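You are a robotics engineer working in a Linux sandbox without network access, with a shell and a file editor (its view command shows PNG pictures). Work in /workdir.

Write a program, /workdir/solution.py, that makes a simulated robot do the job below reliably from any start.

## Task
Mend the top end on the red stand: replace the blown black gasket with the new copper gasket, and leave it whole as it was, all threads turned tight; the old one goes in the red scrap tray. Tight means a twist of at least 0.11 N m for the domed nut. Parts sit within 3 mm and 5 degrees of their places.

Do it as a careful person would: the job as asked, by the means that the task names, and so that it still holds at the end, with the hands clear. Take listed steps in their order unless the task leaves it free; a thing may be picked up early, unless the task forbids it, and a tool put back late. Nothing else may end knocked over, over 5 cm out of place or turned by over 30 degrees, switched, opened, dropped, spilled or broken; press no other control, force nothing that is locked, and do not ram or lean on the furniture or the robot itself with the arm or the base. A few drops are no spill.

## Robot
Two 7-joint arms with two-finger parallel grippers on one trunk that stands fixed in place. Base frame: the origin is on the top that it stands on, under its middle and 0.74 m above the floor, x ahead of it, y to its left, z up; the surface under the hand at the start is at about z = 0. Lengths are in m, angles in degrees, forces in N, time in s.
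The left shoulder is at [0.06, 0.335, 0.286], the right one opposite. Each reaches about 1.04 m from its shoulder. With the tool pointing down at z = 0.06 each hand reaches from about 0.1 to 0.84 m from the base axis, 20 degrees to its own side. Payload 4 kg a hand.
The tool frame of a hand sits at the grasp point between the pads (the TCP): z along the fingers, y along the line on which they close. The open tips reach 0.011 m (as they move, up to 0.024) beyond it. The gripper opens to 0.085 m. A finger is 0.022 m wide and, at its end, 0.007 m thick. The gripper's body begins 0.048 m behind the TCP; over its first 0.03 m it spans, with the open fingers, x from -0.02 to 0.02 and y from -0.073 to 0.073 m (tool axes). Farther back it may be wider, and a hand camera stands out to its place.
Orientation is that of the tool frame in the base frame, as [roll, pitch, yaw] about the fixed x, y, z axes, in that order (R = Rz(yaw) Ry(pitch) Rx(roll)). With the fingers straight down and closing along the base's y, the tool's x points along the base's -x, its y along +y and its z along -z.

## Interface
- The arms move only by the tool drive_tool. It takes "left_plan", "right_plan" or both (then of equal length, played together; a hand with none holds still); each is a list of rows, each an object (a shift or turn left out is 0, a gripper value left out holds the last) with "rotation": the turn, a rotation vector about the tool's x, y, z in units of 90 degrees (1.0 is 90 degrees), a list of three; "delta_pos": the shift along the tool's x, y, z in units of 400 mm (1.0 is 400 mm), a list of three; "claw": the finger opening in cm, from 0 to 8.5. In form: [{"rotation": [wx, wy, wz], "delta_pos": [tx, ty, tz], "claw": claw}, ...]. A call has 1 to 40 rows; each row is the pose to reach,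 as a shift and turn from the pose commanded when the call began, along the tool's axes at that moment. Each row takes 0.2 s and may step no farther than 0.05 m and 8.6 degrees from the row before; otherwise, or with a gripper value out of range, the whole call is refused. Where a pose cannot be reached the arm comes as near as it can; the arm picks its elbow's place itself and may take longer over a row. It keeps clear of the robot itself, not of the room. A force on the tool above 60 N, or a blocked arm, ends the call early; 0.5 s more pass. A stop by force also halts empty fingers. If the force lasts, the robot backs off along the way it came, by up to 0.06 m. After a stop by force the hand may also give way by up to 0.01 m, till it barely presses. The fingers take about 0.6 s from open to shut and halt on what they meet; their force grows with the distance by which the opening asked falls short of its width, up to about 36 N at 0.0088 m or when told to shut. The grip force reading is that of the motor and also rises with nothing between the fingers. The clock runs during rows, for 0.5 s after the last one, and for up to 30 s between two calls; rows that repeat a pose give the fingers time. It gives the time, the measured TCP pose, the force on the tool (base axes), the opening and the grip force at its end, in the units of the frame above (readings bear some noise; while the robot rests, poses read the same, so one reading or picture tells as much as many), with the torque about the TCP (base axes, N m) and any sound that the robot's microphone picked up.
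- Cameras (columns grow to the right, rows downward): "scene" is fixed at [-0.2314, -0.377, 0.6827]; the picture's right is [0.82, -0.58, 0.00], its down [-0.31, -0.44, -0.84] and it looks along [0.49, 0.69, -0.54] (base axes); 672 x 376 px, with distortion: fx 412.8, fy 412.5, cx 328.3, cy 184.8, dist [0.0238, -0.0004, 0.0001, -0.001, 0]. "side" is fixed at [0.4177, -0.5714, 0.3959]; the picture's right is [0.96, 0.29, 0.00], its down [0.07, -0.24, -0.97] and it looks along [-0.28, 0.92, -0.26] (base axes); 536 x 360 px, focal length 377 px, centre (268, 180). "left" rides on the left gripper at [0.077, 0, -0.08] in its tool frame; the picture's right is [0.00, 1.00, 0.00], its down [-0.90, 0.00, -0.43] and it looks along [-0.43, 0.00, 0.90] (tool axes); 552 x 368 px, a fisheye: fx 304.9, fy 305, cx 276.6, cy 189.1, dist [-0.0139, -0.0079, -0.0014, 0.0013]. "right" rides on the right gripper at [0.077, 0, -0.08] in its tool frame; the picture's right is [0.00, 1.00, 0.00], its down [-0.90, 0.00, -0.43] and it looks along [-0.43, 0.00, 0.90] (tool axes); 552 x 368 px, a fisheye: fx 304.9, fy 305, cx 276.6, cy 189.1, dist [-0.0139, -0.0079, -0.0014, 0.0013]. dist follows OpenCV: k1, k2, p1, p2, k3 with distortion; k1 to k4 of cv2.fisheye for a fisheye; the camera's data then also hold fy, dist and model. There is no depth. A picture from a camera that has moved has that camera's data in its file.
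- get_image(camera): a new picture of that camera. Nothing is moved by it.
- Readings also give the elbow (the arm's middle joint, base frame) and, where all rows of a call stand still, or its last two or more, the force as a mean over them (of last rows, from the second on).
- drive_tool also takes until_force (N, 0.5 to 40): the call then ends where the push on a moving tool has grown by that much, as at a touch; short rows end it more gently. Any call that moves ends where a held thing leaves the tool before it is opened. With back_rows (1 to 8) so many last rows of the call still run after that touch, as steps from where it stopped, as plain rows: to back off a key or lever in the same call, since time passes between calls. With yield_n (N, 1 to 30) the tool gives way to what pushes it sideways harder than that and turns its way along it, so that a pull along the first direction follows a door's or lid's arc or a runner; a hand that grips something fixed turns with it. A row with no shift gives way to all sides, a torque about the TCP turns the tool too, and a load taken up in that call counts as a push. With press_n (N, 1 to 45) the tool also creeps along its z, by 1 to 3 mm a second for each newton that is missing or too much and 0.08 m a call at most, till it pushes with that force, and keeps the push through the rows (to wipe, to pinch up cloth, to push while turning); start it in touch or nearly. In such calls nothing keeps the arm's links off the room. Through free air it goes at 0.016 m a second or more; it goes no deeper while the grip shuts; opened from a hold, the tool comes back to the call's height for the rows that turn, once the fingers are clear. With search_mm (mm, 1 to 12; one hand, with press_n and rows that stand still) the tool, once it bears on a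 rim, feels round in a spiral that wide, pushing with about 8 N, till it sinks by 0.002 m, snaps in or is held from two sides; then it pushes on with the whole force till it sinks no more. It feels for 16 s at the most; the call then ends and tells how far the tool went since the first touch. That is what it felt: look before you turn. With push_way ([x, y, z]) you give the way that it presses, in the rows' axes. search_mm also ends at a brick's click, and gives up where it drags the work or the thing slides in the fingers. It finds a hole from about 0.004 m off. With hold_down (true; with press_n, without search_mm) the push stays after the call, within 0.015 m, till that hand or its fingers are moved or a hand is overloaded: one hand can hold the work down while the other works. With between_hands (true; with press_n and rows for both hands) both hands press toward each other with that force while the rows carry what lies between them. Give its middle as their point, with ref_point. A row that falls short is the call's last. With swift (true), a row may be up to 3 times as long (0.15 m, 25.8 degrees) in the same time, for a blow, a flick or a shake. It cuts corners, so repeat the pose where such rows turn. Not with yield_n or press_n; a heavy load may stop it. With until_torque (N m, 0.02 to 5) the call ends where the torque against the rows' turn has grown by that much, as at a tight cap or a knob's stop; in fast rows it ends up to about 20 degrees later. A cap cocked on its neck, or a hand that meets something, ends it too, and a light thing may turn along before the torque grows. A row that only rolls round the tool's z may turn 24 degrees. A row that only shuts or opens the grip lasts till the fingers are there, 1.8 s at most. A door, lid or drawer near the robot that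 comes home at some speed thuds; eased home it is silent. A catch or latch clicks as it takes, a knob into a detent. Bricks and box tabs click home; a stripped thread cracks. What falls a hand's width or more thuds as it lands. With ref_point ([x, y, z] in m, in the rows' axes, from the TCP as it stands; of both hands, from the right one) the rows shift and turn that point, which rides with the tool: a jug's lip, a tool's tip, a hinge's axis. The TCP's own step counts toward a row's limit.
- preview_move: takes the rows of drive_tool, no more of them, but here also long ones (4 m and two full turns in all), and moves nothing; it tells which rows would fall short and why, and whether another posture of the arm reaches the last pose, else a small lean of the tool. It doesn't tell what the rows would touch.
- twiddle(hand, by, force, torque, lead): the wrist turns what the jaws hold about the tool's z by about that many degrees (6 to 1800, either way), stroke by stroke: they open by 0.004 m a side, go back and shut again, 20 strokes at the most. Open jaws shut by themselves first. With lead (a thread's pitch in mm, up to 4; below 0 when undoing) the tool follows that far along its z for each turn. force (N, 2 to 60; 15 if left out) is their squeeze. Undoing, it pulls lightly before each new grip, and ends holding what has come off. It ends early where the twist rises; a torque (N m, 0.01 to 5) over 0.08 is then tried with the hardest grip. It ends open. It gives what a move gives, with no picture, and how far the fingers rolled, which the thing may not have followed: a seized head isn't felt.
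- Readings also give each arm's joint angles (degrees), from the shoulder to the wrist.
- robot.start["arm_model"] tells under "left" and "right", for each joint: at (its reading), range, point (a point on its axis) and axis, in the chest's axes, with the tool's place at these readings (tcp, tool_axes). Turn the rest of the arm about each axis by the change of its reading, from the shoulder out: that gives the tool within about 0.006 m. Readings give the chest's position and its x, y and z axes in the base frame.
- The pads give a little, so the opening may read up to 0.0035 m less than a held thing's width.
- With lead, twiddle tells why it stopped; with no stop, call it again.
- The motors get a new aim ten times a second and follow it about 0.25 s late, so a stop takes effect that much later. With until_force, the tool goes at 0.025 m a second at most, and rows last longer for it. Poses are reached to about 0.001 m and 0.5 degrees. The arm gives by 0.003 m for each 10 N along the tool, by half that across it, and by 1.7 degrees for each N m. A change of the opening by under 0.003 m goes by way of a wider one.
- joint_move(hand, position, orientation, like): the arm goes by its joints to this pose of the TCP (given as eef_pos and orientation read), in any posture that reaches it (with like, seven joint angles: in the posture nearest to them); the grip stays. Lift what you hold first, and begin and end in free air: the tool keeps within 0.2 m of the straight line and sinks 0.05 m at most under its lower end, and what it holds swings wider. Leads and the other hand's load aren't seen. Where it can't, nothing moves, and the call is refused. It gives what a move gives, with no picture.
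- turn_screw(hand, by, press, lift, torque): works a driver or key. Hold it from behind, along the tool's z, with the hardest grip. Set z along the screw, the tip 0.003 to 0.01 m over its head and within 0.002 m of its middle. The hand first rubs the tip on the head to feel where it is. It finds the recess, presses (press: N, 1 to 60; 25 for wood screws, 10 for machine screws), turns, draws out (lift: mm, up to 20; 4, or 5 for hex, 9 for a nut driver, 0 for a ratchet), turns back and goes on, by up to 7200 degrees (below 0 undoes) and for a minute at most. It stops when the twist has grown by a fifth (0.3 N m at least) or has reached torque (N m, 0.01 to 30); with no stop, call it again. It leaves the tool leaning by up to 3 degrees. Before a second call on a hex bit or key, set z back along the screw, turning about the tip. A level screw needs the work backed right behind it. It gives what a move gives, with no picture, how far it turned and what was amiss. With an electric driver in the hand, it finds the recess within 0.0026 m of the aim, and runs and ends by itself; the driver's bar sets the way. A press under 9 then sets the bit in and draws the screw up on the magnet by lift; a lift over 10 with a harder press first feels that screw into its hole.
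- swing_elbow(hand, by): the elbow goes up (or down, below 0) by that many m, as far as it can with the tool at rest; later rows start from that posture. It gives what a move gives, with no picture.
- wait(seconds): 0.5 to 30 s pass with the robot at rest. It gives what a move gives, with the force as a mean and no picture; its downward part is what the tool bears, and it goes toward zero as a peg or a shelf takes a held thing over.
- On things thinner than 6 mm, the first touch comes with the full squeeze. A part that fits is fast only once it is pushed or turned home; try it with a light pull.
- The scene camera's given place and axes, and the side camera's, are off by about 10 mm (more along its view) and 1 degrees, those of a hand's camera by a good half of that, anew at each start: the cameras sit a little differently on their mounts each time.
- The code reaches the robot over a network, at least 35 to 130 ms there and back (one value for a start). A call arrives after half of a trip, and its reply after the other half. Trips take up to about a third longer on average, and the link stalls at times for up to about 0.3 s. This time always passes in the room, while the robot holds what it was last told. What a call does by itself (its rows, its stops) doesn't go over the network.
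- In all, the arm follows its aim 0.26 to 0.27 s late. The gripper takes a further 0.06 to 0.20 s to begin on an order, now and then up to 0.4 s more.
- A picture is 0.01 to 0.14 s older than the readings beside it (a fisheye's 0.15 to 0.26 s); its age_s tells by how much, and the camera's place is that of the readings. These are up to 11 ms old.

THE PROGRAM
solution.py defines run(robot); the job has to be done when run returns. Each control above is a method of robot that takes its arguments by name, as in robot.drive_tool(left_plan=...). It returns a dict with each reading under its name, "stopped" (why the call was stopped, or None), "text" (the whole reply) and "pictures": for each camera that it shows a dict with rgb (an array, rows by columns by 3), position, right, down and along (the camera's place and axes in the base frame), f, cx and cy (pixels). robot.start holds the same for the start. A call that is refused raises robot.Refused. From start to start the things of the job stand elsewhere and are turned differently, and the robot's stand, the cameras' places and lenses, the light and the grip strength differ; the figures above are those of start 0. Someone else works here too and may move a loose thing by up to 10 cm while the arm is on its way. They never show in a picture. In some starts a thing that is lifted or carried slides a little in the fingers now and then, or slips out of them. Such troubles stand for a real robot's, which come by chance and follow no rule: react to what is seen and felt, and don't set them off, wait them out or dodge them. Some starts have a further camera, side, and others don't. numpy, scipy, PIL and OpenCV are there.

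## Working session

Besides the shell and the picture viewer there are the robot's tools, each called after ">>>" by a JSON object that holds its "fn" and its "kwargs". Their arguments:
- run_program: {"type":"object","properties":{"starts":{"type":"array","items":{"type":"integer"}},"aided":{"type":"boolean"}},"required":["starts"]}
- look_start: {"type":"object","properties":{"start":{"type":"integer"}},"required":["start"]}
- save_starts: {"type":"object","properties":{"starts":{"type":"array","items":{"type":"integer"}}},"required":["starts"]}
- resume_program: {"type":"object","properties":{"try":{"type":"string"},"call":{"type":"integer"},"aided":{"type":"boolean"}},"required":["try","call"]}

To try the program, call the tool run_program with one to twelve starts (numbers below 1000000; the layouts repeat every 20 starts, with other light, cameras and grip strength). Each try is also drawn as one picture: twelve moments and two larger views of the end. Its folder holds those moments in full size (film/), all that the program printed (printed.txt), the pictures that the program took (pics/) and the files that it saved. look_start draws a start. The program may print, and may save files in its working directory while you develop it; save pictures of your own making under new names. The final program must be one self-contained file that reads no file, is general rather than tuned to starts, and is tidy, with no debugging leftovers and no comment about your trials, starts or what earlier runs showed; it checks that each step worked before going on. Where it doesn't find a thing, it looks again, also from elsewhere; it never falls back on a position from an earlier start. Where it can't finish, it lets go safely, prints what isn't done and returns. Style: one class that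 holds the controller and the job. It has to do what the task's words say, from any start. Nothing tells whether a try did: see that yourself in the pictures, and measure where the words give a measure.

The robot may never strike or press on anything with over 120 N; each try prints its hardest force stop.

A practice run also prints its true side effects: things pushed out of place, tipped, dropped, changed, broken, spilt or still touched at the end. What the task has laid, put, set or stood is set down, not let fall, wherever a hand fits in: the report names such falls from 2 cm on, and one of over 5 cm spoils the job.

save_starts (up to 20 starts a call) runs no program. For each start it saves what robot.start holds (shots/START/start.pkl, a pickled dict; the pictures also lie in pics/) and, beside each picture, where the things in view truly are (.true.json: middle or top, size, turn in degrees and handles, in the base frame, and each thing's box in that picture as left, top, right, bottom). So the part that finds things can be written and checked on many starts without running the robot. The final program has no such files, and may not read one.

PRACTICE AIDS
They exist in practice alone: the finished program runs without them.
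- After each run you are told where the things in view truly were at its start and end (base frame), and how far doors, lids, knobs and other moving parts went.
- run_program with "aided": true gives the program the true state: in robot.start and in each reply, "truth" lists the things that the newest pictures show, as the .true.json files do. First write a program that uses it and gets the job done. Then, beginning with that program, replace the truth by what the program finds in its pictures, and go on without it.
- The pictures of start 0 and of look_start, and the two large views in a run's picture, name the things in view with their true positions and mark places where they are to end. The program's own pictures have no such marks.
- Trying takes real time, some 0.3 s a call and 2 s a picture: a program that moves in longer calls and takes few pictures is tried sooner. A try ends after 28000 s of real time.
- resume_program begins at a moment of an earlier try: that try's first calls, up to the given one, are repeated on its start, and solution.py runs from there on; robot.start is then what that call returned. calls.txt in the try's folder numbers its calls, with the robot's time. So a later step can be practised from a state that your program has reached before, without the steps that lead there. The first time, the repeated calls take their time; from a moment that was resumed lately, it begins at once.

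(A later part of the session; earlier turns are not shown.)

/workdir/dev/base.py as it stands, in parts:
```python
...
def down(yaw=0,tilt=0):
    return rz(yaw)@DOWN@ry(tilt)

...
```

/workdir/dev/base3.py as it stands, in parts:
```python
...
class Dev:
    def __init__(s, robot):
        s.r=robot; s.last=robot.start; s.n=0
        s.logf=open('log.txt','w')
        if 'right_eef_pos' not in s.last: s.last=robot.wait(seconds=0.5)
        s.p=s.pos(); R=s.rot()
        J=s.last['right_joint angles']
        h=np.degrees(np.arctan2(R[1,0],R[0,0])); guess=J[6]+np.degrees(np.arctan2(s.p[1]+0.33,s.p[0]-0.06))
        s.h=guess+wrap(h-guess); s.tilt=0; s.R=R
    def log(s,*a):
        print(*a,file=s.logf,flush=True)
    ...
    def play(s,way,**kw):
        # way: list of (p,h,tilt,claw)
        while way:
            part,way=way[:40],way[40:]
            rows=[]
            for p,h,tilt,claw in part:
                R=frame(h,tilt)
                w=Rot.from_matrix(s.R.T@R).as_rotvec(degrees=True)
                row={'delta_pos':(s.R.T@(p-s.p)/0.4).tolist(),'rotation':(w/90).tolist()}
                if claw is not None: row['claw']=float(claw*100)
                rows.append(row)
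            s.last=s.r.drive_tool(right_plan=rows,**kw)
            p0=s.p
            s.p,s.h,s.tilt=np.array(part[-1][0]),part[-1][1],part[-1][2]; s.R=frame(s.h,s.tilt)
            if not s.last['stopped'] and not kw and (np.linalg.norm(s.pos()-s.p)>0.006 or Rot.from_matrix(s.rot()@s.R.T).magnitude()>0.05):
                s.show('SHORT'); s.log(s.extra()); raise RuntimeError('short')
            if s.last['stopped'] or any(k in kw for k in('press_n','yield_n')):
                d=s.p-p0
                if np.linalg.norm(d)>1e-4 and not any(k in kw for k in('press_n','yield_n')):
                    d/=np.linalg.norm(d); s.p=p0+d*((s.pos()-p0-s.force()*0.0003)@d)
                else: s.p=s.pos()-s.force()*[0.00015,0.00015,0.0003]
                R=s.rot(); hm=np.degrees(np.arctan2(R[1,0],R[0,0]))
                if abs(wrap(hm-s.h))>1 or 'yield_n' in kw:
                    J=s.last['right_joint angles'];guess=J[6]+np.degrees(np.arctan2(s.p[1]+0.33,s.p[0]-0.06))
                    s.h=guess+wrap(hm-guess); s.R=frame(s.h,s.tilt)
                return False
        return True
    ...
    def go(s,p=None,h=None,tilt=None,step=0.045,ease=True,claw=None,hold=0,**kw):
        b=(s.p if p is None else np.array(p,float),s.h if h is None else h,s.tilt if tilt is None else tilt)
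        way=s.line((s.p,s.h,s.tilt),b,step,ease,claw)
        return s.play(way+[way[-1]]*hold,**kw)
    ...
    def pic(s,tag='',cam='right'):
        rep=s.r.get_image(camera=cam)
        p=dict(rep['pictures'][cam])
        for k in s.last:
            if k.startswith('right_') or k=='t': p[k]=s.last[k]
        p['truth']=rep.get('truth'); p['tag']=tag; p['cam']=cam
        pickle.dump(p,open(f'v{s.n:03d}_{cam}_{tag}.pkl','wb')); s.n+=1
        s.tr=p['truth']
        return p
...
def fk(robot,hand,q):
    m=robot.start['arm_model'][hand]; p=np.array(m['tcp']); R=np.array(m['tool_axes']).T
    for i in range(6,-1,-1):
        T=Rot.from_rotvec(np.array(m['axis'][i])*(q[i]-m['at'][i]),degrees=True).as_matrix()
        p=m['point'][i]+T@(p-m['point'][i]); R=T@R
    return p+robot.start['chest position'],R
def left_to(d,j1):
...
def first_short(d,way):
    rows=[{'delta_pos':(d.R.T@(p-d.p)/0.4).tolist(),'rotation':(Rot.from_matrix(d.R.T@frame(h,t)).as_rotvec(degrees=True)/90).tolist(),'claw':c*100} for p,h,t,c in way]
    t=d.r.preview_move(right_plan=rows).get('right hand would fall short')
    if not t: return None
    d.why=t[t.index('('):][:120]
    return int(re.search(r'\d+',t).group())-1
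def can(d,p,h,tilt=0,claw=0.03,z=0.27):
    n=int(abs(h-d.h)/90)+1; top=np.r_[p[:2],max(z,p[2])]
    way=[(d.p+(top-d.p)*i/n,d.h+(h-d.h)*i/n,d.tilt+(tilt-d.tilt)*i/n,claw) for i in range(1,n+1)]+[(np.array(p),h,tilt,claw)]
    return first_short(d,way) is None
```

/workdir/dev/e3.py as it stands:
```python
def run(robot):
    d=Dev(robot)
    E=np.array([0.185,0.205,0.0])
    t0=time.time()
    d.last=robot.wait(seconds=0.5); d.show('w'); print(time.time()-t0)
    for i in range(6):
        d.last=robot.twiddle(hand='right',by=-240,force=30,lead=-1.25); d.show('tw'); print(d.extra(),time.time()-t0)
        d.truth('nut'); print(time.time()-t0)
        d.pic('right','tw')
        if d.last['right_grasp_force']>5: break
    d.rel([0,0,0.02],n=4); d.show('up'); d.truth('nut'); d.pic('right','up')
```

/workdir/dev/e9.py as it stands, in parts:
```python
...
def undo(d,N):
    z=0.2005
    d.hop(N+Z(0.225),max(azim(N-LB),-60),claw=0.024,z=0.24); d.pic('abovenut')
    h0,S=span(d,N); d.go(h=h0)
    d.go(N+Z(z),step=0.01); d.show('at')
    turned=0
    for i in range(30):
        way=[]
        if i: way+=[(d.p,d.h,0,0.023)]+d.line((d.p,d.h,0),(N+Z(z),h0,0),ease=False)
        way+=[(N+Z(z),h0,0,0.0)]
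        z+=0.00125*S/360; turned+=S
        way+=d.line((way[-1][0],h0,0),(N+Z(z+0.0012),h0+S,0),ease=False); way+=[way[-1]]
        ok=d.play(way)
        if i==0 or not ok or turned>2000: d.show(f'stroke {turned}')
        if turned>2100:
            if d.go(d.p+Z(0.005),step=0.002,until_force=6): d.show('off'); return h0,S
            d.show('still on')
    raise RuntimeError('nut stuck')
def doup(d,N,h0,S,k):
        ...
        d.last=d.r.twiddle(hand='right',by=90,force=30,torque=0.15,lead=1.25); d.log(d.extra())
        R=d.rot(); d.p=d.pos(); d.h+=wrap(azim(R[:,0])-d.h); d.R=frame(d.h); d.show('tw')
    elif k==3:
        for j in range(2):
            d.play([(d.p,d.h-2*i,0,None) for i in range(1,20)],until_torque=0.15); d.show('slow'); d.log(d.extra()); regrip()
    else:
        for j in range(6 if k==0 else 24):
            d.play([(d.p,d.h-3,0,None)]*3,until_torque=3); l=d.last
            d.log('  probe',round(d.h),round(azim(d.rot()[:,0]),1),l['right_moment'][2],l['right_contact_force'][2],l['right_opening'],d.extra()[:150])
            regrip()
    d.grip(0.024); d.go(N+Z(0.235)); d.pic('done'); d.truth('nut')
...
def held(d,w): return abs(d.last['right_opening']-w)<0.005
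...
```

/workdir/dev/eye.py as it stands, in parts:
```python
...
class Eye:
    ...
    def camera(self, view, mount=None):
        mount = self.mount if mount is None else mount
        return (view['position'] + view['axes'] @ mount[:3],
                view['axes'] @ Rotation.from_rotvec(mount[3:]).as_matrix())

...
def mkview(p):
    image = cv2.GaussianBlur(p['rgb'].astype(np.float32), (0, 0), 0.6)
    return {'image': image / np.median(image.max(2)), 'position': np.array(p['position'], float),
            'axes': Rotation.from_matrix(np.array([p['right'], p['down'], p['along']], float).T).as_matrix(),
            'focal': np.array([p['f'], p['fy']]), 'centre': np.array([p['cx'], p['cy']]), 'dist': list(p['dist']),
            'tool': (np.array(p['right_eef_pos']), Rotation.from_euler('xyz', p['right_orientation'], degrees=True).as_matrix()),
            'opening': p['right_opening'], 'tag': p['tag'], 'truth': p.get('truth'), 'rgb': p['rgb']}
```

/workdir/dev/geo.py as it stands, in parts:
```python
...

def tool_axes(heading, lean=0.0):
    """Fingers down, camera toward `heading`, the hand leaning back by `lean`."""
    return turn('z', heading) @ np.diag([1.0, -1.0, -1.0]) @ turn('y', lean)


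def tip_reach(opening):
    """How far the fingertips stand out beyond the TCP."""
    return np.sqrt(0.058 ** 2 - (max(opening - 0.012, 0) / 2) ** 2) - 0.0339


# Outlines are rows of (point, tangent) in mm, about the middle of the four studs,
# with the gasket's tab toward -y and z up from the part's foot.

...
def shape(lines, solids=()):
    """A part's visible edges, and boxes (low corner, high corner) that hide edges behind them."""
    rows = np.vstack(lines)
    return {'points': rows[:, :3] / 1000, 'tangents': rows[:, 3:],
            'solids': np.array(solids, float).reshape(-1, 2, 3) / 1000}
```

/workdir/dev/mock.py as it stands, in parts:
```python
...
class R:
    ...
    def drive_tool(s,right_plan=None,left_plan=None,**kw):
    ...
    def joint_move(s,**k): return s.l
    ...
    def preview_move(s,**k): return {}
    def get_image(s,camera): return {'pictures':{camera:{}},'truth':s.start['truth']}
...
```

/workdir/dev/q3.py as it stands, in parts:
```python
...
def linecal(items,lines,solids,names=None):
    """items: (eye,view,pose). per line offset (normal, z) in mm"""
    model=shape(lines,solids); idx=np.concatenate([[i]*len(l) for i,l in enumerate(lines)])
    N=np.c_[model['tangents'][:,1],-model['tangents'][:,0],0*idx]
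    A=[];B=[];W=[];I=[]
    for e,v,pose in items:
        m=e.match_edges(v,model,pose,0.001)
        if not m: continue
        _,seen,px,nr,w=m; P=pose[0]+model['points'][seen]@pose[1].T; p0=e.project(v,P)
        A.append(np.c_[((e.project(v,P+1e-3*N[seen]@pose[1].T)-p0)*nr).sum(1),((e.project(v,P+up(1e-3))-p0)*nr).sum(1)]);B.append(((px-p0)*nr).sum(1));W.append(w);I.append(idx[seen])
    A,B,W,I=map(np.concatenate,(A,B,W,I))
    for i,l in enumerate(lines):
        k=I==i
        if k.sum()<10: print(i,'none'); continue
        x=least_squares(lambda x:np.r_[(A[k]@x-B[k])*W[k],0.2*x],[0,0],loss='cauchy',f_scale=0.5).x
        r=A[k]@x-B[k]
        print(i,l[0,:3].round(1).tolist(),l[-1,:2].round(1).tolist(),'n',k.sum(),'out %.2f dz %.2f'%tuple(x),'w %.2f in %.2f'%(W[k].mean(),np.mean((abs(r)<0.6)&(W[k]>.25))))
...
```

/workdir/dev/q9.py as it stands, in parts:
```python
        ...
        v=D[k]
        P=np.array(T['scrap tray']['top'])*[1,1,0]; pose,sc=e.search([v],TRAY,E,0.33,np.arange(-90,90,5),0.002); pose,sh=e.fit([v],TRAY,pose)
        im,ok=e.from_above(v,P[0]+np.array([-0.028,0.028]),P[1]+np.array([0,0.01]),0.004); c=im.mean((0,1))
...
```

View /workdir/pics/a.png

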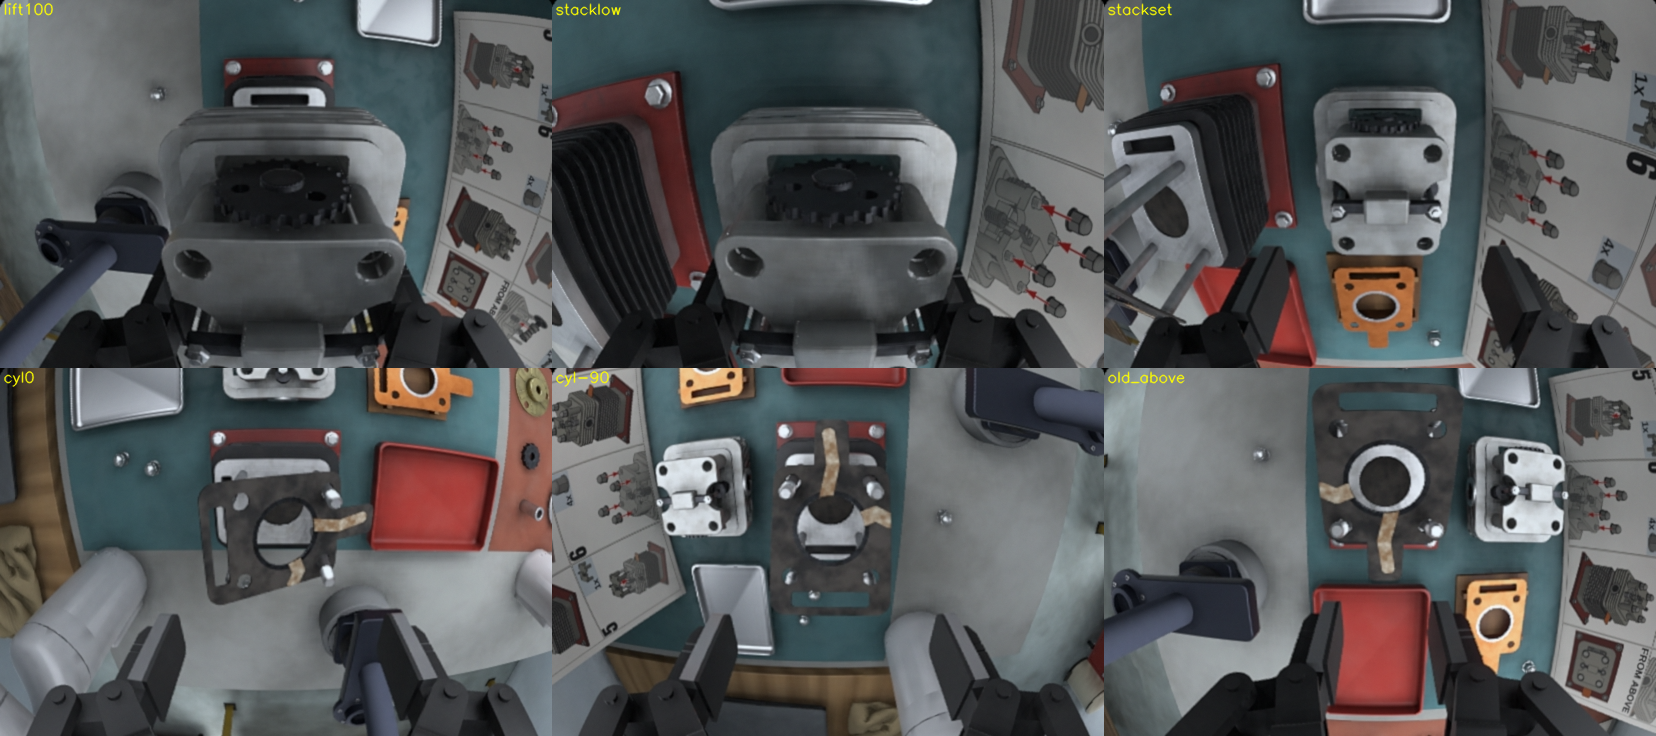

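```bash
cd /workdir/dev; cat > job.py <<'E'
"""Changes the head gasket of the top end on the red stand, with the right hand and its camera.

The four domed nuts come off and are stood on the bench. The head is lifted by its valve springs,
with camshaft and rocker carrier riding on it. The gaskets are changed by their tabs, and all goes
back in reverse. Parts are found by drawing their outlines onto the edges in the pictures.

A pose is (place, axes). The hand is told by place, heading (where its camera points, in degrees
and not wrapped, so that it also tells the wrist's winding) and lean (back from the camera's side).
"""
import itertools
import re

import cv2
import numpy as np
from scipy import ndimage
from scipy.optimize import least_squares
from scipy.spatial.transform import Rotation


def turn(axis, degrees):
    return Rotation.from_euler(axis, degrees, degrees=True).as_matrix()


def wrap(angle, period=360):
    return (angle + period / 2) % period - period / 2


def bearing(vector):
    return np.degrees(np.arctan2(vector[1], vector[0]))


def up(z):
    return np.array([0.0, 0.0, z])


def level(place, z=0.0):
    return np.array([place[0], place[1], z])


def apart(one, other):
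    """Distance as seen from above."""
    return np.linalg.norm((one - other)[..., :2], axis=-1)


def raised(pose, z):
    return pose[0] + up(z), pose[1]


def tilt(pose):
    return np.degrees(np.arccos(min(pose[1][2, 2], 1.0)))


def tool_axes(heading, lean=0.0):
    return turn('z', heading) @ np.diag([1.0, -1.0, -1.0]) @ turn('y', lean)


def tip_reach(opening):
    """How far the fingertips stand out beyond the TCP."""
    return np.sqrt(0.058 ** 2 - (max(opening - 0.012, 0) / 2) ** 2) - 0.0339


# Outlines are rows of (point, tangent) in mm, about the middle of the four studs,
# with the gasket's tab toward -y and z up from the part's foot.

def edge(x0, y0, x1, y1, z):
    length = np.hypot(x1 - x0, y1 - y0)
    count = max(int(length / 1.5), 2)
    u = (np.arange(count) + 0.5) / count
    return np.c_[x0 + (x1 - x0) * u, y0 + (y1 - y0) * u,
                 np.tile([z, (x1 - x0) / length, (y1 - y0) / length, 0], (count, 1))]


def arc(x, y, radius, z, first=0, last=360):
    count = max(int(np.radians(last - first) * radius / 1.2), 3)
    a = np.radians(first + (last - first) * (np.arange(count) + 0.5) / count)
    return np.c_[x + radius * np.cos(a), y + radius * np.sin(a), np.full(count, z),
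                 -np.sin(a), np.cos(a), np.zeros(count)]


def mirrored(*lines):
    return np.vstack(lines + tuple(line * [-1, 1, 1, 1, -1, 1] for line in lines))


def plate(x, y0, y1, r, z, gap=0):
    """A rectangle with round corners, left open for `gap` to each side of the middle of its low end."""
    return mirrored(edge(gap, y0, x - r, y0, z), arc(x - r, y0 + r, r, z, 270, 360),
                    edge(x, y0 + r, x, y1 - r, z), arc(x - r, y1 - r, r, z, 0, 90), edge(x - r, y1, 0, y1, z))


def part(name, lines, solids, floors, swatch=((0, 0, 0),), tint=lambda red, blue: True):
    """A part's edges, the boxes that it fills, the heights it may stand at, and where it shows which colour."""
    rows = np.vstack(lines)
    return {'name': name, 'points': rows[:, :3] / 1000, 'tangents': rows[:, 3:], 'floors': floors,
            'solids': np.reshape(solids, (-1, 2, 3)) / 1000, 'swatch': np.array(swatch) / 1000, 'tint': tint}


STUDS = [(24, -29), (-24, 29), (24, 29), (-24, -29)]
TAB_LINES = mirrored(edge(11, -69, 11, -42, 2), edge(0, -72.6, 8, -72.6, 2))
GASKET_LINES = [plate(36, -40, 52, 9, 2, gap=12), TAB_LINES, plate(22.5, 38, 46.6, 1, 2), arc(0, 0, 19.9, 2),
                *(arc(x, y, 4.8, 2) for x, y in STUDS)]
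GASKET_SOLIDS = [[(-36, -40, 0), (36, 52, 1)], [(-11, -73, 0), (11, -40, 1)]]
GASKET_SWATCH = [(30, 14, 2), (-30, 14, 2), (30, -16, 2), (0, 31, 2), (-12, -31, 2)]
HEAD_LINES = np.vstack([
    plate(45.9, -50, 57, 14, 36.5), plate(11.7, -7, 7, 1, 86.5),
    mirrored(edge(0, 47, 22.7, 47, 40), edge(22.7, 39, 22.7, 47, 40), edge(0, 38, 26, 38, 76),
             edge(0, -38, 26, -38, 76), edge(32.8, 15, 32.8, 31, 76), edge(32.8, -31, 32.8, -15, 76),
             arc(33, 0, 13.7, 76, 95, 150), arc(33, 0, 13.7, 76, 210, 265))])
HEAD_SOLIDS = np.array([[(-44, -48, 0), (44, 55, 33)], [(-31, -37, 33), (31, 37, 75)], [(-11, -6.5, 75), (11, 6.5, 86)],
                        [(-28, -4, 75), (28, 4, 82)], [(-19, 39, 33), (19, 45, 73)]])
CYLINDER_SOLIDS = [[(-45, -49, 12), (45, 56, 94)], *([(x - 4.5, y - 4.5, 99), (x + 4.5, y + 4.5, 185)] for x, y in STUDS)]

ENGINE = part('top end', [HEAD_LINES + [0, 0, 97, 0, 0, 0], TAB_LINES + [0, 0, 96, 0, 0, 0], plate(58, -66, 74, 1, 8),
                          *(arc(x, y, 7, 8) for x in (-48, 48) for y in (-56, 64))],
              [*HEAD_SOLIDS + [0, 0, 97], *CYLINDER_SOLIDS, *([(x - 9, y - 9, 174), (x + 9, y + 9, 191)] for x, y in STUDS)], [0])
HEAD = part('head', [HEAD_LINES, *(arc(x, y, 5, 76) for x, y in STUDS)], HEAD_SOLIDS, [0])
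OLD_GASKET = part('old gasket', GASKET_LINES, GASKET_SOLIDS, [0.002, 0.02], GASKET_SWATCH,
                  lambda red, blue: blue > 0.82 and red < 1.3)
NEW_GASKET = part('new gasket', GASKET_LINES + [arc(0, 0, 23, 2)], GASKET_SOLIDS, [0.02, 0.002], GASKET_SWATCH,
                  lambda red, blue: blue < 0.82 and red > 1.05)
TRAY = part('scrap tray', [plate(62.3, -84.6, 84.6, 9, 23)], [], [0],
            [(x, y, 4) for x in (-50, 50) for y in (-60, 0, 60)], lambda red, blue: red > 1.8)

# Heights over the bench, and the sizes that the fingers meet (m).
GASKET_SEAT, HEAD_SEAT, NUT_SEAT, THREAD_START, STUD_TOP, TRAY_FLOOR = 0.096, 0.097, 0.173, 0.181, 0.185, 0.004
TRAVEL_HEIGHT = 0.24
PITCH = 0.00125
NUT_WIDTH, NUT_GRIP, NUT_OPEN = 0.014, 0.0275, 0.023
HEAD_WIDTH, HEAD_GRIP, HEAD_OPEN = 0.065, np.array([0, 0.002, 0.0595]), 0.078
TAB_WIDTH, TAB_GRIP, TAB_OPEN = 0.0215, np.array([0, -0.065, 0.001]), 0.036
TORQUE_AIM, TORQUE_ENOUGH = 0.2, 0.135
ATTEMPTS = 5

# The robot's own footprint, and the room that things need as discs (ahead, aside, radius) about the TCP.
RIGHT_BASE, LEFT_BASE = np.array([0.06, -0.33, 0]), np.array([0.06, 0.33, 0])
WRIST_ROOM = [(0, 0, 0.05), (0.08, -0.033, 0.025), (0.08, 0, 0.025), (0.08, 0.033, 0.025)]
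NUT_ROOM = {'ground': [(0, 0, 0.016), (0, -0.015, 0.014), (0, 0.015, 0.014)],
            'air': WRIST_ROOM + [(0, -0.04, 0.024), (0, 0.04, 0.024)], 'height': NUT_GRIP, 'radius': 0.016}
HEAD_ROOM = {'ground': [(x, y, 0.023) for x in (-0.03, 0, 0.033) for y in (-0.024, 0, 0.024)],
             'air': WRIST_ROOM + [(0, -0.052, 0.022), (0, 0.052, 0.022)], 'height': HEAD_GRIP[2], 'radius': 0.062}
CELL = 0.003


class TopEndRepair:
    def __init__(self, robot):
        self.robot = robot
        self.reading = robot.start
        self.adopt_measured_pose()
        self.mount = np.zeros(6)    # how far the hand camera sits off its given place and axes
        self.poses = {}             # where each part was last known to be
        self.held = None            # the part in the hand, with its pose in the tool's frame
        self.engine = self.gasket_seat = self.bench = None
        self.taken = {}             # places on the bench that are in use, as (middle, radius)
        self.nuts = []

    # ---------------------------------------------------------------- moving

    def tool(self):
        return (np.array(self.reading['right_eef_pos']),
                Rotation.from_euler('xyz', self.reading['right_orientation'], degrees=True).as_matrix())

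    def opening(self):
        return self.reading['right_opening']

    def holds(self, width):
        return abs(self.opening() - width) < 0.003

    def adopt_measured_pose(self):
        self.aim = self.place, axes = self.tool()
        wound = self.reading['right_joint angles'][6] + bearing(self.place - RIGHT_BASE)
        self.heading = wound + wrap(bearing(axes[:, 1]) + 90 - wound)
        self.lean = round(np.degrees(np.arcsin(axes[2, 0])) / 3) * 3

    def here(self):
        return self.place, self.heading, self.lean

    @staticmethod
    def line(start, end, step=0.045, opening=None):
        """Waypoints (place, heading, lean, opening) from start to end, easing into the last."""
        length = np.linalg.norm(end[0] - start[0])
        most = 23.5 if start[2] == end[2] == 0 and length < 0.004 else 8.3
        count = int(np.ceil(max(length / step, np.hypot(end[1] - start[1], end[2] - start[2]) / most, 1e-6)))
        shares = [i / count for i in range(1, count)]
        shares += [1 - rest / length for rest in (0.012, 0.004, 0.001) if rest < 0.6 * length / count] + [1]
        return [(*(a + (b - a) * share for a, b in zip(start, end)), opening) for share in shares]

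    def rows(self, way):
        rows, turning = [], np.zeros(3)
        for place, heading, lean, opening in way:
            short = Rotation.from_matrix(self.aim[1].T @ tool_axes(heading, lean)).as_rotvec(degrees=True)
            long = short * (1 - 360 / max(np.linalg.norm(short), 1e-9))
            turning = min(short, long, key=lambda other: np.linalg.norm(other - turning))
            rows.append({'delta_pos': (self.aim[1].T @ (place - self.aim[0]) / 0.4).tolist(),
                         'rotation': (turning / 90).tolist()})
            if opening is not None:
                rows[-1]['claw'] = 100 * opening
        return rows

    def drive(self, way, **options):
        """Plays the waypoints. False if a touch, a twist or a lost load ended them early."""
        for first in range(0, len(way), 40):
            start, rows = self.place, way[first:first + 40]
            self.reading = self.robot.drive_tool(right_plan=self.rows(rows), **options)
            self.place, self.heading, self.lean, _ = rows[-1]
            self.aim = self.place, tool_axes(self.heading, self.lean)
            stopped = self.reading['stopped']
            if stopped and 'until_force' in options and 'measured' not in stopped:
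                along = (self.place - start) / np.linalg.norm(self.place - start)
                self.place = start + along * ((self.tool()[0] - start) @ along)
                self.aim = self.place, self.aim[1]
            elif stopped or 'press_n' in options:
                self.adopt_measured_pose()
            elif not options and np.linalg.norm(self.tool()[0] - self.place) > 0.012:
                raise RuntimeError('the arm fell short of its aim')
            if stopped and not options and 'left the tool' not in stopped:
                raise RuntimeError(stopped)
            if stopped:
                return False
        return True

    def move(self, place, heading=None, lean=None, step=0.045, **options):
        end = place, self.heading if heading is None else heading, self.lean if lean is None else lean
        return self.drive(self.line(self.here(), end, step), **options)

    def feel(self, place, force):
        """Moves gently toward the place. True if something stopped the hand on the way."""
        return not self.move(place, step=0.004, until_force=force)

    def grip(self, opening):
        self.drive([(*self.here(), opening)] * 2)

    def settle(self):
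        """Trims the aim in free air until the hand reads where it was told to be."""
        for _ in range(2):
            place, axes = self.tool()
            shift, twist = place - self.place, Rotation.from_matrix(axes @ self.aim[1].T).as_rotvec()
            if np.abs(shift).max() < 0.0006 and np.linalg.norm(twist) < 0.007:
                return
            self.aim = self.aim[0] + 0.7 * shift, Rotation.from_rotvec(0.7 * twist).as_matrix() @ self.aim[1]
            self.drive([(*self.here(), None)])

    def corners(self, place, heading, lean):
        """The way to a pose: straight up, across above everything on the bench, and straight down."""
        height = max(TRAVEL_HEIGHT + (0.022 if self.held and self.held[0] is HEAD else 0), place[2])
        return [self.here(), (level(self.place, max(height, self.place[2])), self.heading, self.lean),
                (level(place, height), heading, lean), (place, heading, lean)]

    def travel(self, place, heading, lean=0, opening=None):
        """False if the load was lost on the way."""
        step = 0.025 if self.held else 0.045
        corners = self.corners(place, heading, lean)
        if apart(place, self.place) < 0.008 and abs(heading - self.heading) + abs(lean - self.lean) < 8:
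            corners = [corners[0], corners[3]]
        way = [(*self.here(), None)]
        for start, end in zip(corners, corners[1:]):
            way += self.line(start, end, step, opening if end[0][2] <= start[0][2] or end is corners[-1] else None)
        if not self.drive(way):
            return False
        self.settle()
        return True

    def reach(self, way):
        """How many of the waypoints the arm can reach, one after the other."""
        short = self.robot.preview_move(right_plan=self.rows(way)).get('right hand would fall short')
        return int(re.search(r'\d+', short).group()) - 1 if short else len(way)

    def first_reachable(self, hand_poses):
        """The first (place, heading, lean) that the arm can travel to, with its heading wound to suit the wrist."""
        for place, heading, lean in hand_poses:
            facing = bearing(place - RIGHT_BASE)
            _, above_here, above_there, there = self.corners(place, facing + wrap(heading - facing), lean)
            way = [(*(a + (b - a) * share for a, b in zip(above_here, above_there)), None) for share in np.linspace(0, 1, 7)]
            if self.reach(way + [(*there, None)]) == len(way) + 1:
                return there
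        return None

    def hand_for(self, pose):
        """The hand's place, heading and lean that bring the held part to the pose."""
        _, offset, relative = self.held
        axes = pose[1] @ relative.T
        heading = self.heading + wrap(bearing(axes[:, 1]) + 90 - self.heading)
        lean = np.degrees(np.arcsin(axes[2, 0]))
        return pose[0] - tool_axes(heading, lean) @ offset, heading, lean

    def held_pose(self):
        (place, axes), (_, offset, relative) = self.tool(), self.held
        return place + axes @ offset, axes @ relative

    def note_held(self, model, pose):
        place, axes = self.tool()
        self.held = model, (pose[0] - place) @ axes, axes.T @ pose[1]

    def release(self):
        if self.held:
            self.poses[self.held[0]['name']], self.held = self.held_pose(), None
        self.grip(min(max(self.opening() + 0.014, 0.026), 0.08))

    def put_down(self):
        """Lowers whatever is in the fingers until it rests, lets go and lifts the hand clear."""
        if self.opening() > 0.003 and self.reading['right_grasp_force'] > 5:
            self.feel(level(self.place, 0.015), 8 if self.opening() > 0.04 else 3)
        self.release()
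        self.move(self.place + up(0.05))

    def stow_left_arm(self, shoulder):
        """Folds the left arm out to its side, its shoulder turned by the given angle."""
        angles = [shoulder, -10, shoulder + 75, 80, 10, 100, -150]
        model = self.robot.start['arm_model']['left']
        place, axes = np.array(model['tcp']), np.array(model['tool_axes']).T
        for angle, at, point, axis in reversed(list(zip(angles, model['at'], model['point'], model['axis']))):
            rotation = Rotation.from_rotvec(np.array(axis) * (angle - at), degrees=True).as_matrix()
            place, axes = point + rotation @ (place - point), rotation @ axes
        self.reading = self.robot.joint_move(
            hand='left', position=(place + self.robot.start['chest position']).tolist(),
            orientation=Rotation.from_matrix(axes).as_euler('xyz', degrees=True).tolist(), like=angles)

    # ---------------------------------------------------------------- seeing

    def look(self):
        picture = self.robot.get_image(camera='right')['pictures']['right']
        image = cv2.GaussianBlur(np.asarray(picture['rgb'], np.float32), (0, 0), 0.6)
        half, tip = self.opening() / 2 - 0.0015, tip_reach(self.opening()) + 0.002
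        finger = np.array([[(-0.013, half, -0.03), (0.013, half + 0.018, tip)],
                           [(-0.019, half, -0.07), (0.019, half + 0.05, tip - 0.04)]])
        screens = {'fingers': (self.tool(), np.vstack([finger, finger * [1, -1, 1]]))}
        if self.engine:
            screens[ENGINE['name']] = self.engine, np.array(CYLINDER_SOLIDS) / 1000
        if self.held:
            screens[self.held[0]['name']] = self.held_pose(), self.held[0]['solids']
        axes = np.array([picture['right'], picture['down'], picture['along']], float).T
        return {'image': image / max(np.median(image.max(2)), 1), 'position': np.array(picture['position'], float),
                'axes': Rotation.from_matrix(axes).as_matrix(), 'focal': np.array([picture['f'], picture['fy']]),
                'centre': np.array([picture['cx'], picture['cy']]), 'dist': list(picture['dist']), 'screens': screens}

    def look_around(self, place):
        """Yields pictures of the place from above, each from another side or from higher up."""
        heading = self.heading
        for height, side in itertools.product((0.3, 0.42), (0, 180, 90, -90)):
            aside = (0, 0.45 * height, 0) if self.held else (0.03, 0, 0)
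            hand = self.first_reachable([(level(place, height) + turn('z', heading + side) @ aside, heading + side, 0)])
            if hand and self.travel(*hand):
                yield self.look()

    def camera(self, view, mount=None):
        mount = self.mount if mount is None else mount
        return view['position'] + view['axes'] @ mount[:3], view['axes'] @ Rotation.from_rotvec(mount[3:]).as_matrix()

    def project(self, view, points, mount=None):
        place, axes = self.camera(view, mount)
        local = (points - place) @ axes
        radial = np.maximum(np.hypot(local[..., 0], local[..., 1]), 1e-9)
        angle = np.arctan2(radial, local[..., 2])
        bent = angle * np.polyval([*view['dist'][::-1], 1], np.minimum(angle, 1.4) ** 2)
        return local[..., :2] * (bent / radial)[..., None] * view['focal'] + view['centre']

    def visible(self, view, points, **screens):
        """Which points lie in the picture with no box between them and the camera."""
        pixels = self.project(view, points)
        seen = (pixels > 4).all(-1) & (pixels < np.array(view['image'].shape[1::-1]) - 5).all(-1)
        for (place, axes), boxes in {**view['screens'], **screens}.values():
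            local = (points - place) @ axes
            way = (self.camera(view)[0] - place) @ axes - local + 1e-9
            for low, high in boxes:
                cuts = (low - local) / way, (high - local) / way
                enter, leave = np.minimum(*cuts).max(-1), np.maximum(*cuts).min(-1)
                seen &= (enter > leave) | (leave < 0.005) | (enter > 1)
        return seen

    @staticmethod
    def sample(view, pixels):
        x, y = np.moveaxis(pixels.astype(np.float32), -1, 0)
        return cv2.remap(view['image'], x, y, cv2.INTER_CUBIC, borderMode=cv2.BORDER_REPLICATE)

    def from_above(self, view, middle, grid, **screens):
        """The picture laid onto the level plane through `middle` (rows along y), and where it is valid."""
        points = middle + np.stack(np.broadcast_arrays(grid, grid[:, None], 0), axis=-1)
        return self.sample(view, self.project(view, points)), self.visible(view, points, **screens)

    def outline(self, view, model, pose):
        """Which of the model's points show, their pixels, and the directions across its edges there."""
        points = pose[0] + model['points'] @ pose[1].T
        seen = self.visible(view, points, **{model['name']: (pose, model['solids'])})
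        pixels = self.project(view, points[seen])
        along = self.project(view, points[seen] + 1e-4 * model['tangents'][seen] @ pose[1].T) - pixels
        return seen, pixels, along[:, ::-1] * [1, -1] / np.linalg.norm(along, axis=1)[:, None]

    def agreement(self, view, model, pose):
        """From 0 to 1: how well the picture shows this part, in its own colour, at this pose."""
        seen, pixels, normals = self.outline(view, model, pose)
        if seen.mean() < 0.2:
            return 0.0
        swatch = pose[0] + model['swatch'] @ pose[1].T
        swatch = swatch[self.visible(view, swatch, **{model['name']: (pose, [])})]
        if len(swatch):
            red, green, blue = np.median(self.sample(view, self.project(view, swatch)[None])[0], axis=0) + 1e-3
            if not model['tint'](red / green, blue / green):
                return 0.0
        across, along = (((self.sample(view, (pixels + way)[None]) - self.sample(view, (pixels - way)[None])) ** 2).sum(2)
                         for way in (normals, normals[:, ::-1] * [1, -1]))
        return float(np.mean((across - along) / (across + along + 0.06 ** 2)))

    def match_edges(self, view, model, pose, span):
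        """For each point of the model that shows: the strongest edge near it, within `span` metres."""
        seen, pixels, normals = self.outline(view, model, pose)
        if seen.sum() < 8:
            return None
        distances = np.linalg.norm(pose[0] + model['points'][seen] @ pose[1].T - self.camera(view)[0], axis=1)
        width = np.clip(span * view['focal'][0] / distances, 1.2, 30)
        steps = np.arange(-int(4 * width.max()) - 2, int(4 * width.max()) + 3) / 2
        profiles = self.sample(view, pixels[:, None] + steps[:, None] * normals[:, None])
        slopes = 2 * np.linalg.norm(np.gradient(ndimage.uniform_filter1d(profiles, 3, axis=0), axis=1), axis=2)
        peaks = (slopes[:, 1:-1] >= slopes[:, :-2]) & (slopes[:, 1:-1] > slopes[:, 2:])
        merit = peaks * np.sqrt(slopes[:, 1:-1]) * np.exp(-0.5 * (steps[1:-1] / width[:, None]) ** 2)
        best = merit.argmax(1) + 1
        before, at, after = (slopes[np.arange(len(best)), best + i] for i in (-1, 0, 1))
        offsets = steps[best] + 0.25 * np.clip((before - after) / np.minimum(before - 2 * at + after, -1e-9), -1, 1)
        return view, seen, pixels + offsets[:, None] * normals, normals, np.clip(at / 0.06 - 0.15, 0, 1) * (merit.max(1) > 0)

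    def adjust(self, matches, model, pose, free, tolerance):
        """Moves the pose onto the matched edges. `free` names its freedoms; a 'C' also frees the camera's mount."""
        matches = [match for match in matches if match]
        if not matches:
            return pose
        free = np.array([letter in free for letter in 'xyzXYZCCCCCC'])
        scale = np.repeat([1e-3, 1e-2, 1e-3, 3e-3], 3)
        weights = np.concatenate([match[4] for match in matches])

        def unpack(x):
            change = np.zeros(12)
            change[free] = x * scale[free]
            return (pose[0] + change[:3], pose[1] @ Rotation.from_rotvec(change[3:6]).as_matrix()), self.mount + change[6:]

        def misses(x):
            (place, axes), mount = unpack(x)
            points = place + model['points'] @ axes.T
            across = [((self.project(view, points[seen], mount) - pixels) * normals).sum(1)
                      for view, seen, pixels, normals, _ in matches]
            return np.r_[np.concatenate(across) * weights, 0.1 * x]

        pose, self.mount = unpack(least_squares(misses, np.zeros(free.sum()), loss='cauchy', f_scale=tolerance, max_nfev=15).x)
        return pose

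    def fit(self, views, model, pose, free='xyZ', spans=(0.003, 0.0015, 0.0008, 0.0005)):
        for span in spans:
            matches = [self.match_edges(view, model, pose, span) for view in views]
            pose = self.adjust(matches, model, pose, free, max(span * 600, 0.4))
        return pose

    def search(self, view, model, middle, radius, yaws=np.arange(-180, 180, 7.5), cell=0.002):
        """Yields the upright poses near `middle` at which the model's edges agree best with the picture."""
        size, count = int(np.linalg.norm(model['points'][:, :2], axis=1).max() / cell) + 2, int(radius / cell)
        grid = np.arange(-count - size, count + size + 1) * cell
        scores = np.zeros((len(yaws), 2 * count + 1, 2 * count + 1), np.float32)
        for z in np.unique(model['points'][:, 2]):
            image, valid = self.from_above(view, middle + up(z), grid)
            doubled = ((np.gradient(image, axis=1) + 1j * np.gradient(image, axis=0)) ** 2).sum(2)
            field = valid * doubled / (np.abs(doubled) + 0.04 ** 2)
            field = cv2.GaussianBlur(np.dstack([field.real, field.imag]).astype(np.float32), (0, 0), 0.8)
            layer = model['points'][:, 2] == z
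            for score, yaw in zip(scores, yaws):
                spots = np.rint((model['points'][layer] @ turn('z', yaw).T)[:, :2] / cell).astype(int) + size
                tangents = model['tangents'][layer] @ turn('z', yaw).T
                doubled = -(tangents[:, 0] + 1j * tangents[:, 1]) ** 2
                stamp = np.zeros((2 * size + 1, 2 * size + 1, 2), np.float32)
                np.add.at(stamp, (spots[:, 1], spots[:, 0]), np.c_[doubled.real, doubled.imag])
                score += cv2.matchTemplate(field, stamp, cv2.TM_CCORR)
        for _ in range(3):
            index, row, column = np.unravel_index(scores.argmax(), scores.shape)
            yield middle + np.array([column - count, row - count, 0]) * cell, turn('z', yaws[index])
            scores[:, max(row - 10, 0):row + 11, max(column - 10, 0):column + 11] = 0

    def best_fit(self, view, model, guesses, free):
        """The pose that the picture bears out, starting from the guesses; None if it bears out none."""
        best, least = None, 0.5
        for guess in guesses:
            pose = self.fit([view], model, guess, free)
            agreement = self.agreement(view, model, pose)
            if agreement > least:
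                best, least = pose, agreement
            if agreement > 0.65:
                break
        return best

    def spot(self, view, model, near, radius):
        """The part's pose in this picture: on the studs, if it was near them, or else on the bench."""
        pose = None
        if model is not TRAY and apart(near, self.engine[0]) < 0.07:
            seat = raised(self.engine, HEAD_SEAT if model is HEAD else GASKET_SEAT)
            hanging = ((seat[0] + up(z), seat[1] @ turn('x', angle)) for z in np.arange(0, 0.095, 0.01)
                       for angle in ((0,) if model is HEAD else (0, 10, -10, 20, -20, 30, -30)))
            pose = self.best_fit(view, model, [seat], 'xyzZ') or self.best_fit(view, model, hanging, 'xyzXYZ')
        for floor in model['floors']:
            free = 'xyZ' if model is TRAY else 'xyzXYZ' if floor < 0.01 and model is not HEAD else 'xyzZ'
            pose = pose or self.best_fit(view, model, self.search(view, model, level(near, floor), radius), free)
        return pose

    def find(self, model, *views):
        """Finds a part in the given pictures or, failing that, in new ones taken round its last place."""
        near = self.poses.get(model['name'], self.engine)[0]
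        for view in itertools.chain(views, self.look_around(near)):
            pose = self.spot(view, model, near, 0.03) or self.spot(view, model, near, 0.33)
            if pose:
                self.poses[model['name']] = pose
                return pose
        raise RuntimeError(f'the {model["name"]} is nowhere to be seen')

    def see_held(self):
        """Measures how the part sits in the fingers now. False if it is not there."""
        model, (place, axes), pivot = self.held[0], self.held_pose(), self.tool()[0] + 0.017 * self.tool()[1][:, 2]
        guesses = ((pivot + axes @ turn('x', angle) @ (axes.T @ (place - pivot) + shift), axes @ turn('x', angle))
                   for angle in (0, -6, 6, -12, 12, -20, 20, -30)
                   for shift in ((0, 0, 0), (0, 0, -0.005), (0, 0.005, 0), (0, -0.005, 0)))
        pose = self.opening() > 0.003 and self.best_fit(self.look(), model, guesses, 'xyzXZ')
        if pose:
            self.note_held(model, pose)
        return bool(pose)

    def domes(self, view, near, radius, cell=0.0005):
        """The places of shiny domes that stand alone on the bench, the nearest to `near` first."""
        grid = np.arange(-radius - 0.02, radius + 0.02, cell)
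        image, valid = self.from_above(view, level(near, 0.016), grid)
        white = image.min(2)
        distance = np.hypot(*np.mgrid[-40:41, -40:41]) * cell

        def mean(values, inner, outer):
            ring = ((distance >= inner) & (distance < outer)).astype(np.float32)
            return cv2.filter2D(values, -1, ring / ring.sum())

        light = cv2.GaussianBlur(white, (0, 0), 12) + 0.02
        gleam = (cv2.GaussianBlur(white, (0, 0), 4) - mean(white, 0.005, 0.008)) / light
        slope = np.hypot(*np.gradient(cv2.GaussianBlur(white, (0, 0), 1))) * valid / light
        alone = mean(slope, 0, 0.008) > np.maximum(3.5 * mean(slope, 0.016, 0.02), 0.05)
        peaks = (gleam == ndimage.maximum_filter(gleam, 25)) & (gleam > 0.35) & ndimage.binary_erosion(valid, iterations=10)
        places = [level(near + [grid[column], grid[row], 0]) for row, column in np.argwhere(peaks & alone)]
        return sorted((place for place in places if apart(place, near) < radius), key=lambda place: apart(place, near))

    # ---------------------------------------------------------------- room on the bench

    def map_bench(self, views):
        """Maps how far each spot is from anything on the bench ('ground') and from anything tall ('air')."""
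        grid = np.arange(-110, 111) * CELL
        points = self.engine[0] + np.stack(np.broadcast_arrays(grid, grid[:, None], 0), axis=-1)
        whole = {ENGINE['name']: (self.engine, np.array([[(-0.05, -0.054, 0.012), (0.05, 0.061, 0.195)]]))}
        layers = [self.from_above(view, self.engine[0], grid, **whole) for view in views]
        mosaic = np.ma.median(np.ma.array([np.log(np.maximum(image, 0.02)) for image, _ in layers],
                                          mask=[np.dstack([~valid] * 3) for _, valid in layers]), axis=0)
        known, mosaic = ~np.ma.getmaskarray(mosaic)[..., 0], mosaic.filled(0)
        hue = ndimage.uniform_filter(mosaic[..., ::2] - mosaic[..., 1:2], (2, 2, 1))
        local = np.abs((points - self.engine[0]) @ self.engine[1] - [0, 0.004, 0])[..., :2]
        off_stand = (local - [0.058, 0.07]).max(-1)
        robot = np.min([apart(points, base) for base in (up(0), LEFT_BASE, RIGHT_BASE)], axis=0) < 0.08
        free = np.zeros_like(known)
        for bare, tolerance in (((off_stand > 0.008) & (off_stand < 0.022), 0.22),
                                (apart(points, np.array([0.06, 0.15, 0])) < 0.03, 0.07)):
            if (bare & known).any():
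                alike = known & (np.linalg.norm(hue - np.median(hue[bare & known], axis=0), axis=2) < tolerance)
                alike &= ndimage.morphological_gradient(mosaic[..., 1], 3) < 0.3
                labels, _ = ndimage.label(ndimage.binary_opening(alike & ~robot, iterations=3))
                free |= np.isin(labels, labels[bare]) & (labels > 0)
        free = ndimage.binary_closing(free, iterations=2) & (off_stand > 0)
        tall = ndimage.binary_erosion(~free, iterations=12) | robot | ((local - [0.047, 0.055]).max(-1) < 0)
        self.bench = {'points': points, 'ground': ndimage.distance_transform_edt(free) * CELL,
                      'air': ndimage.distance_transform_edt(~tall) * CELL}

    def room(self, places, heading, need, kinds=('ground', 'air')):
        """How much room is to spare when the hand works at these places with this heading."""
        spare = [0.71 - apart(places, RIGHT_BASE), apart(places, RIGHT_BASE) - 0.27]
        for kind in kinds:
            for ahead, aside, radius in need[kind]:
                points = places + turn('z', heading) @ (ahead, aside, 0)
                cells = (points - self.bench['points'][0, 0])[:, 1::-1].T / CELL
                spare.append(ndimage.map_coordinates(self.bench[kind], cells, order=1) - radius)
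                if kind == 'ground':
                    spare += [apart(points, middle) - size - radius for middle, size in self.taken.values()]
        return np.min(spare, axis=0)

    def choose_spot(self, need, headings):
        """A free place near the engine to set something down, as the hand's pose there."""
        places = self.bench['points'][self.bench['ground'] > 0.015]
        merits = np.array([self.room(places, heading, need) for heading in headings])
        merits = np.where(merits > 0, np.minimum(merits, 0.016) - 0.02 * apart(places, self.engine[0]), -np.inf)
        for _ in range(40):
            which, best = np.unravel_index(merits.argmax(), merits.shape)
            if merits[which, best] == -np.inf:
                break
            hand = self.first_reachable([(level(places[best], need['height']), headings[which], 0)])
            if hand:
                return hand
            merits[which, apart(places, places[best]) < 0.03] = -np.inf
        raise RuntimeError('there is no free place on the bench')

    def set_down(self, name, need, headings, width, force):
        """Stands the load on a free place and lets go. False if it was lost before that."""
        self.taken.pop(name, None)
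        for attempt in range(ATTEMPTS):
            place, heading, lean = self.choose_spot(need, headings)
            if not self.travel(place + up(0.03), heading, lean + self.lean):
                return False
            self.feel(place - up(0.012), force)
            if not self.holds(width):
                return False
            if self.place[2] < place[2] + 0.008:
                self.taken[name] = level(self.place), need['radius']
                self.release()
                return True
            self.taken[name, attempt] = level(place), need['radius']
        raise RuntimeError('every place that looked free is in use')

    # ---------------------------------------------------------------- surveying

    def survey(self):
        try:
            self.stow_left_arm(25)
        except self.robot.Refused:
            self.travel(np.array([0.4, -0.2, 0.42]), self.heading)
            self.stow_left_arm(25)
        for x, y, heading in ((0.25, 0.08, 180), (0.33, 0.08, 0), (0.35, -0.15, 90), (0.35, 0.2, 0), (0.55, 0, 0)):
            hand = self.first_reachable([(np.array([x, y, 0.42]), heading, 0)])
            if hand and self.travel(*hand, opening=0.085) and self.measure_engine(self.look()):
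                return
        raise RuntimeError('the top end is nowhere to be seen')

    def measure_engine(self, overview):
        """Finds the top end, then looks at it from all sides, which also shows how the camera is mounted."""
        pose = next(self.search(overview, ENGINE, level(self.place), 0.26))
        if self.agreement(overview, ENGINE, self.fit([overview], ENGINE, pose, 'xyzZ')) < 0.35:
            return False
        studs = [pose[0] + pose[1] @ (x / 1000, y / 1000, 0) for x, y in STUDS]
        nearest = min(studs, key=lambda stud: apart(stud, LEFT_BASE))
        self.stow_left_arm(float(np.clip(-bearing(nearest - LEFT_BASE), 15, 60)))
        views = [overview]
        for heading, ahead, height in ((180, -0.01, 0.3), (90, -0.01, 0.3), (0, -0.01, 0.3), (0, 0.08, 0.42), (-90, -0.01, 0.3)):
            hand = self.first_reachable((level(pose[0], height) + turn('z', heading + off) @ (ahead, 0, 0), heading + off, 0)
                                        for off in (0, 25, -25))
            if hand and self.travel(*hand):
                views.append(self.look())
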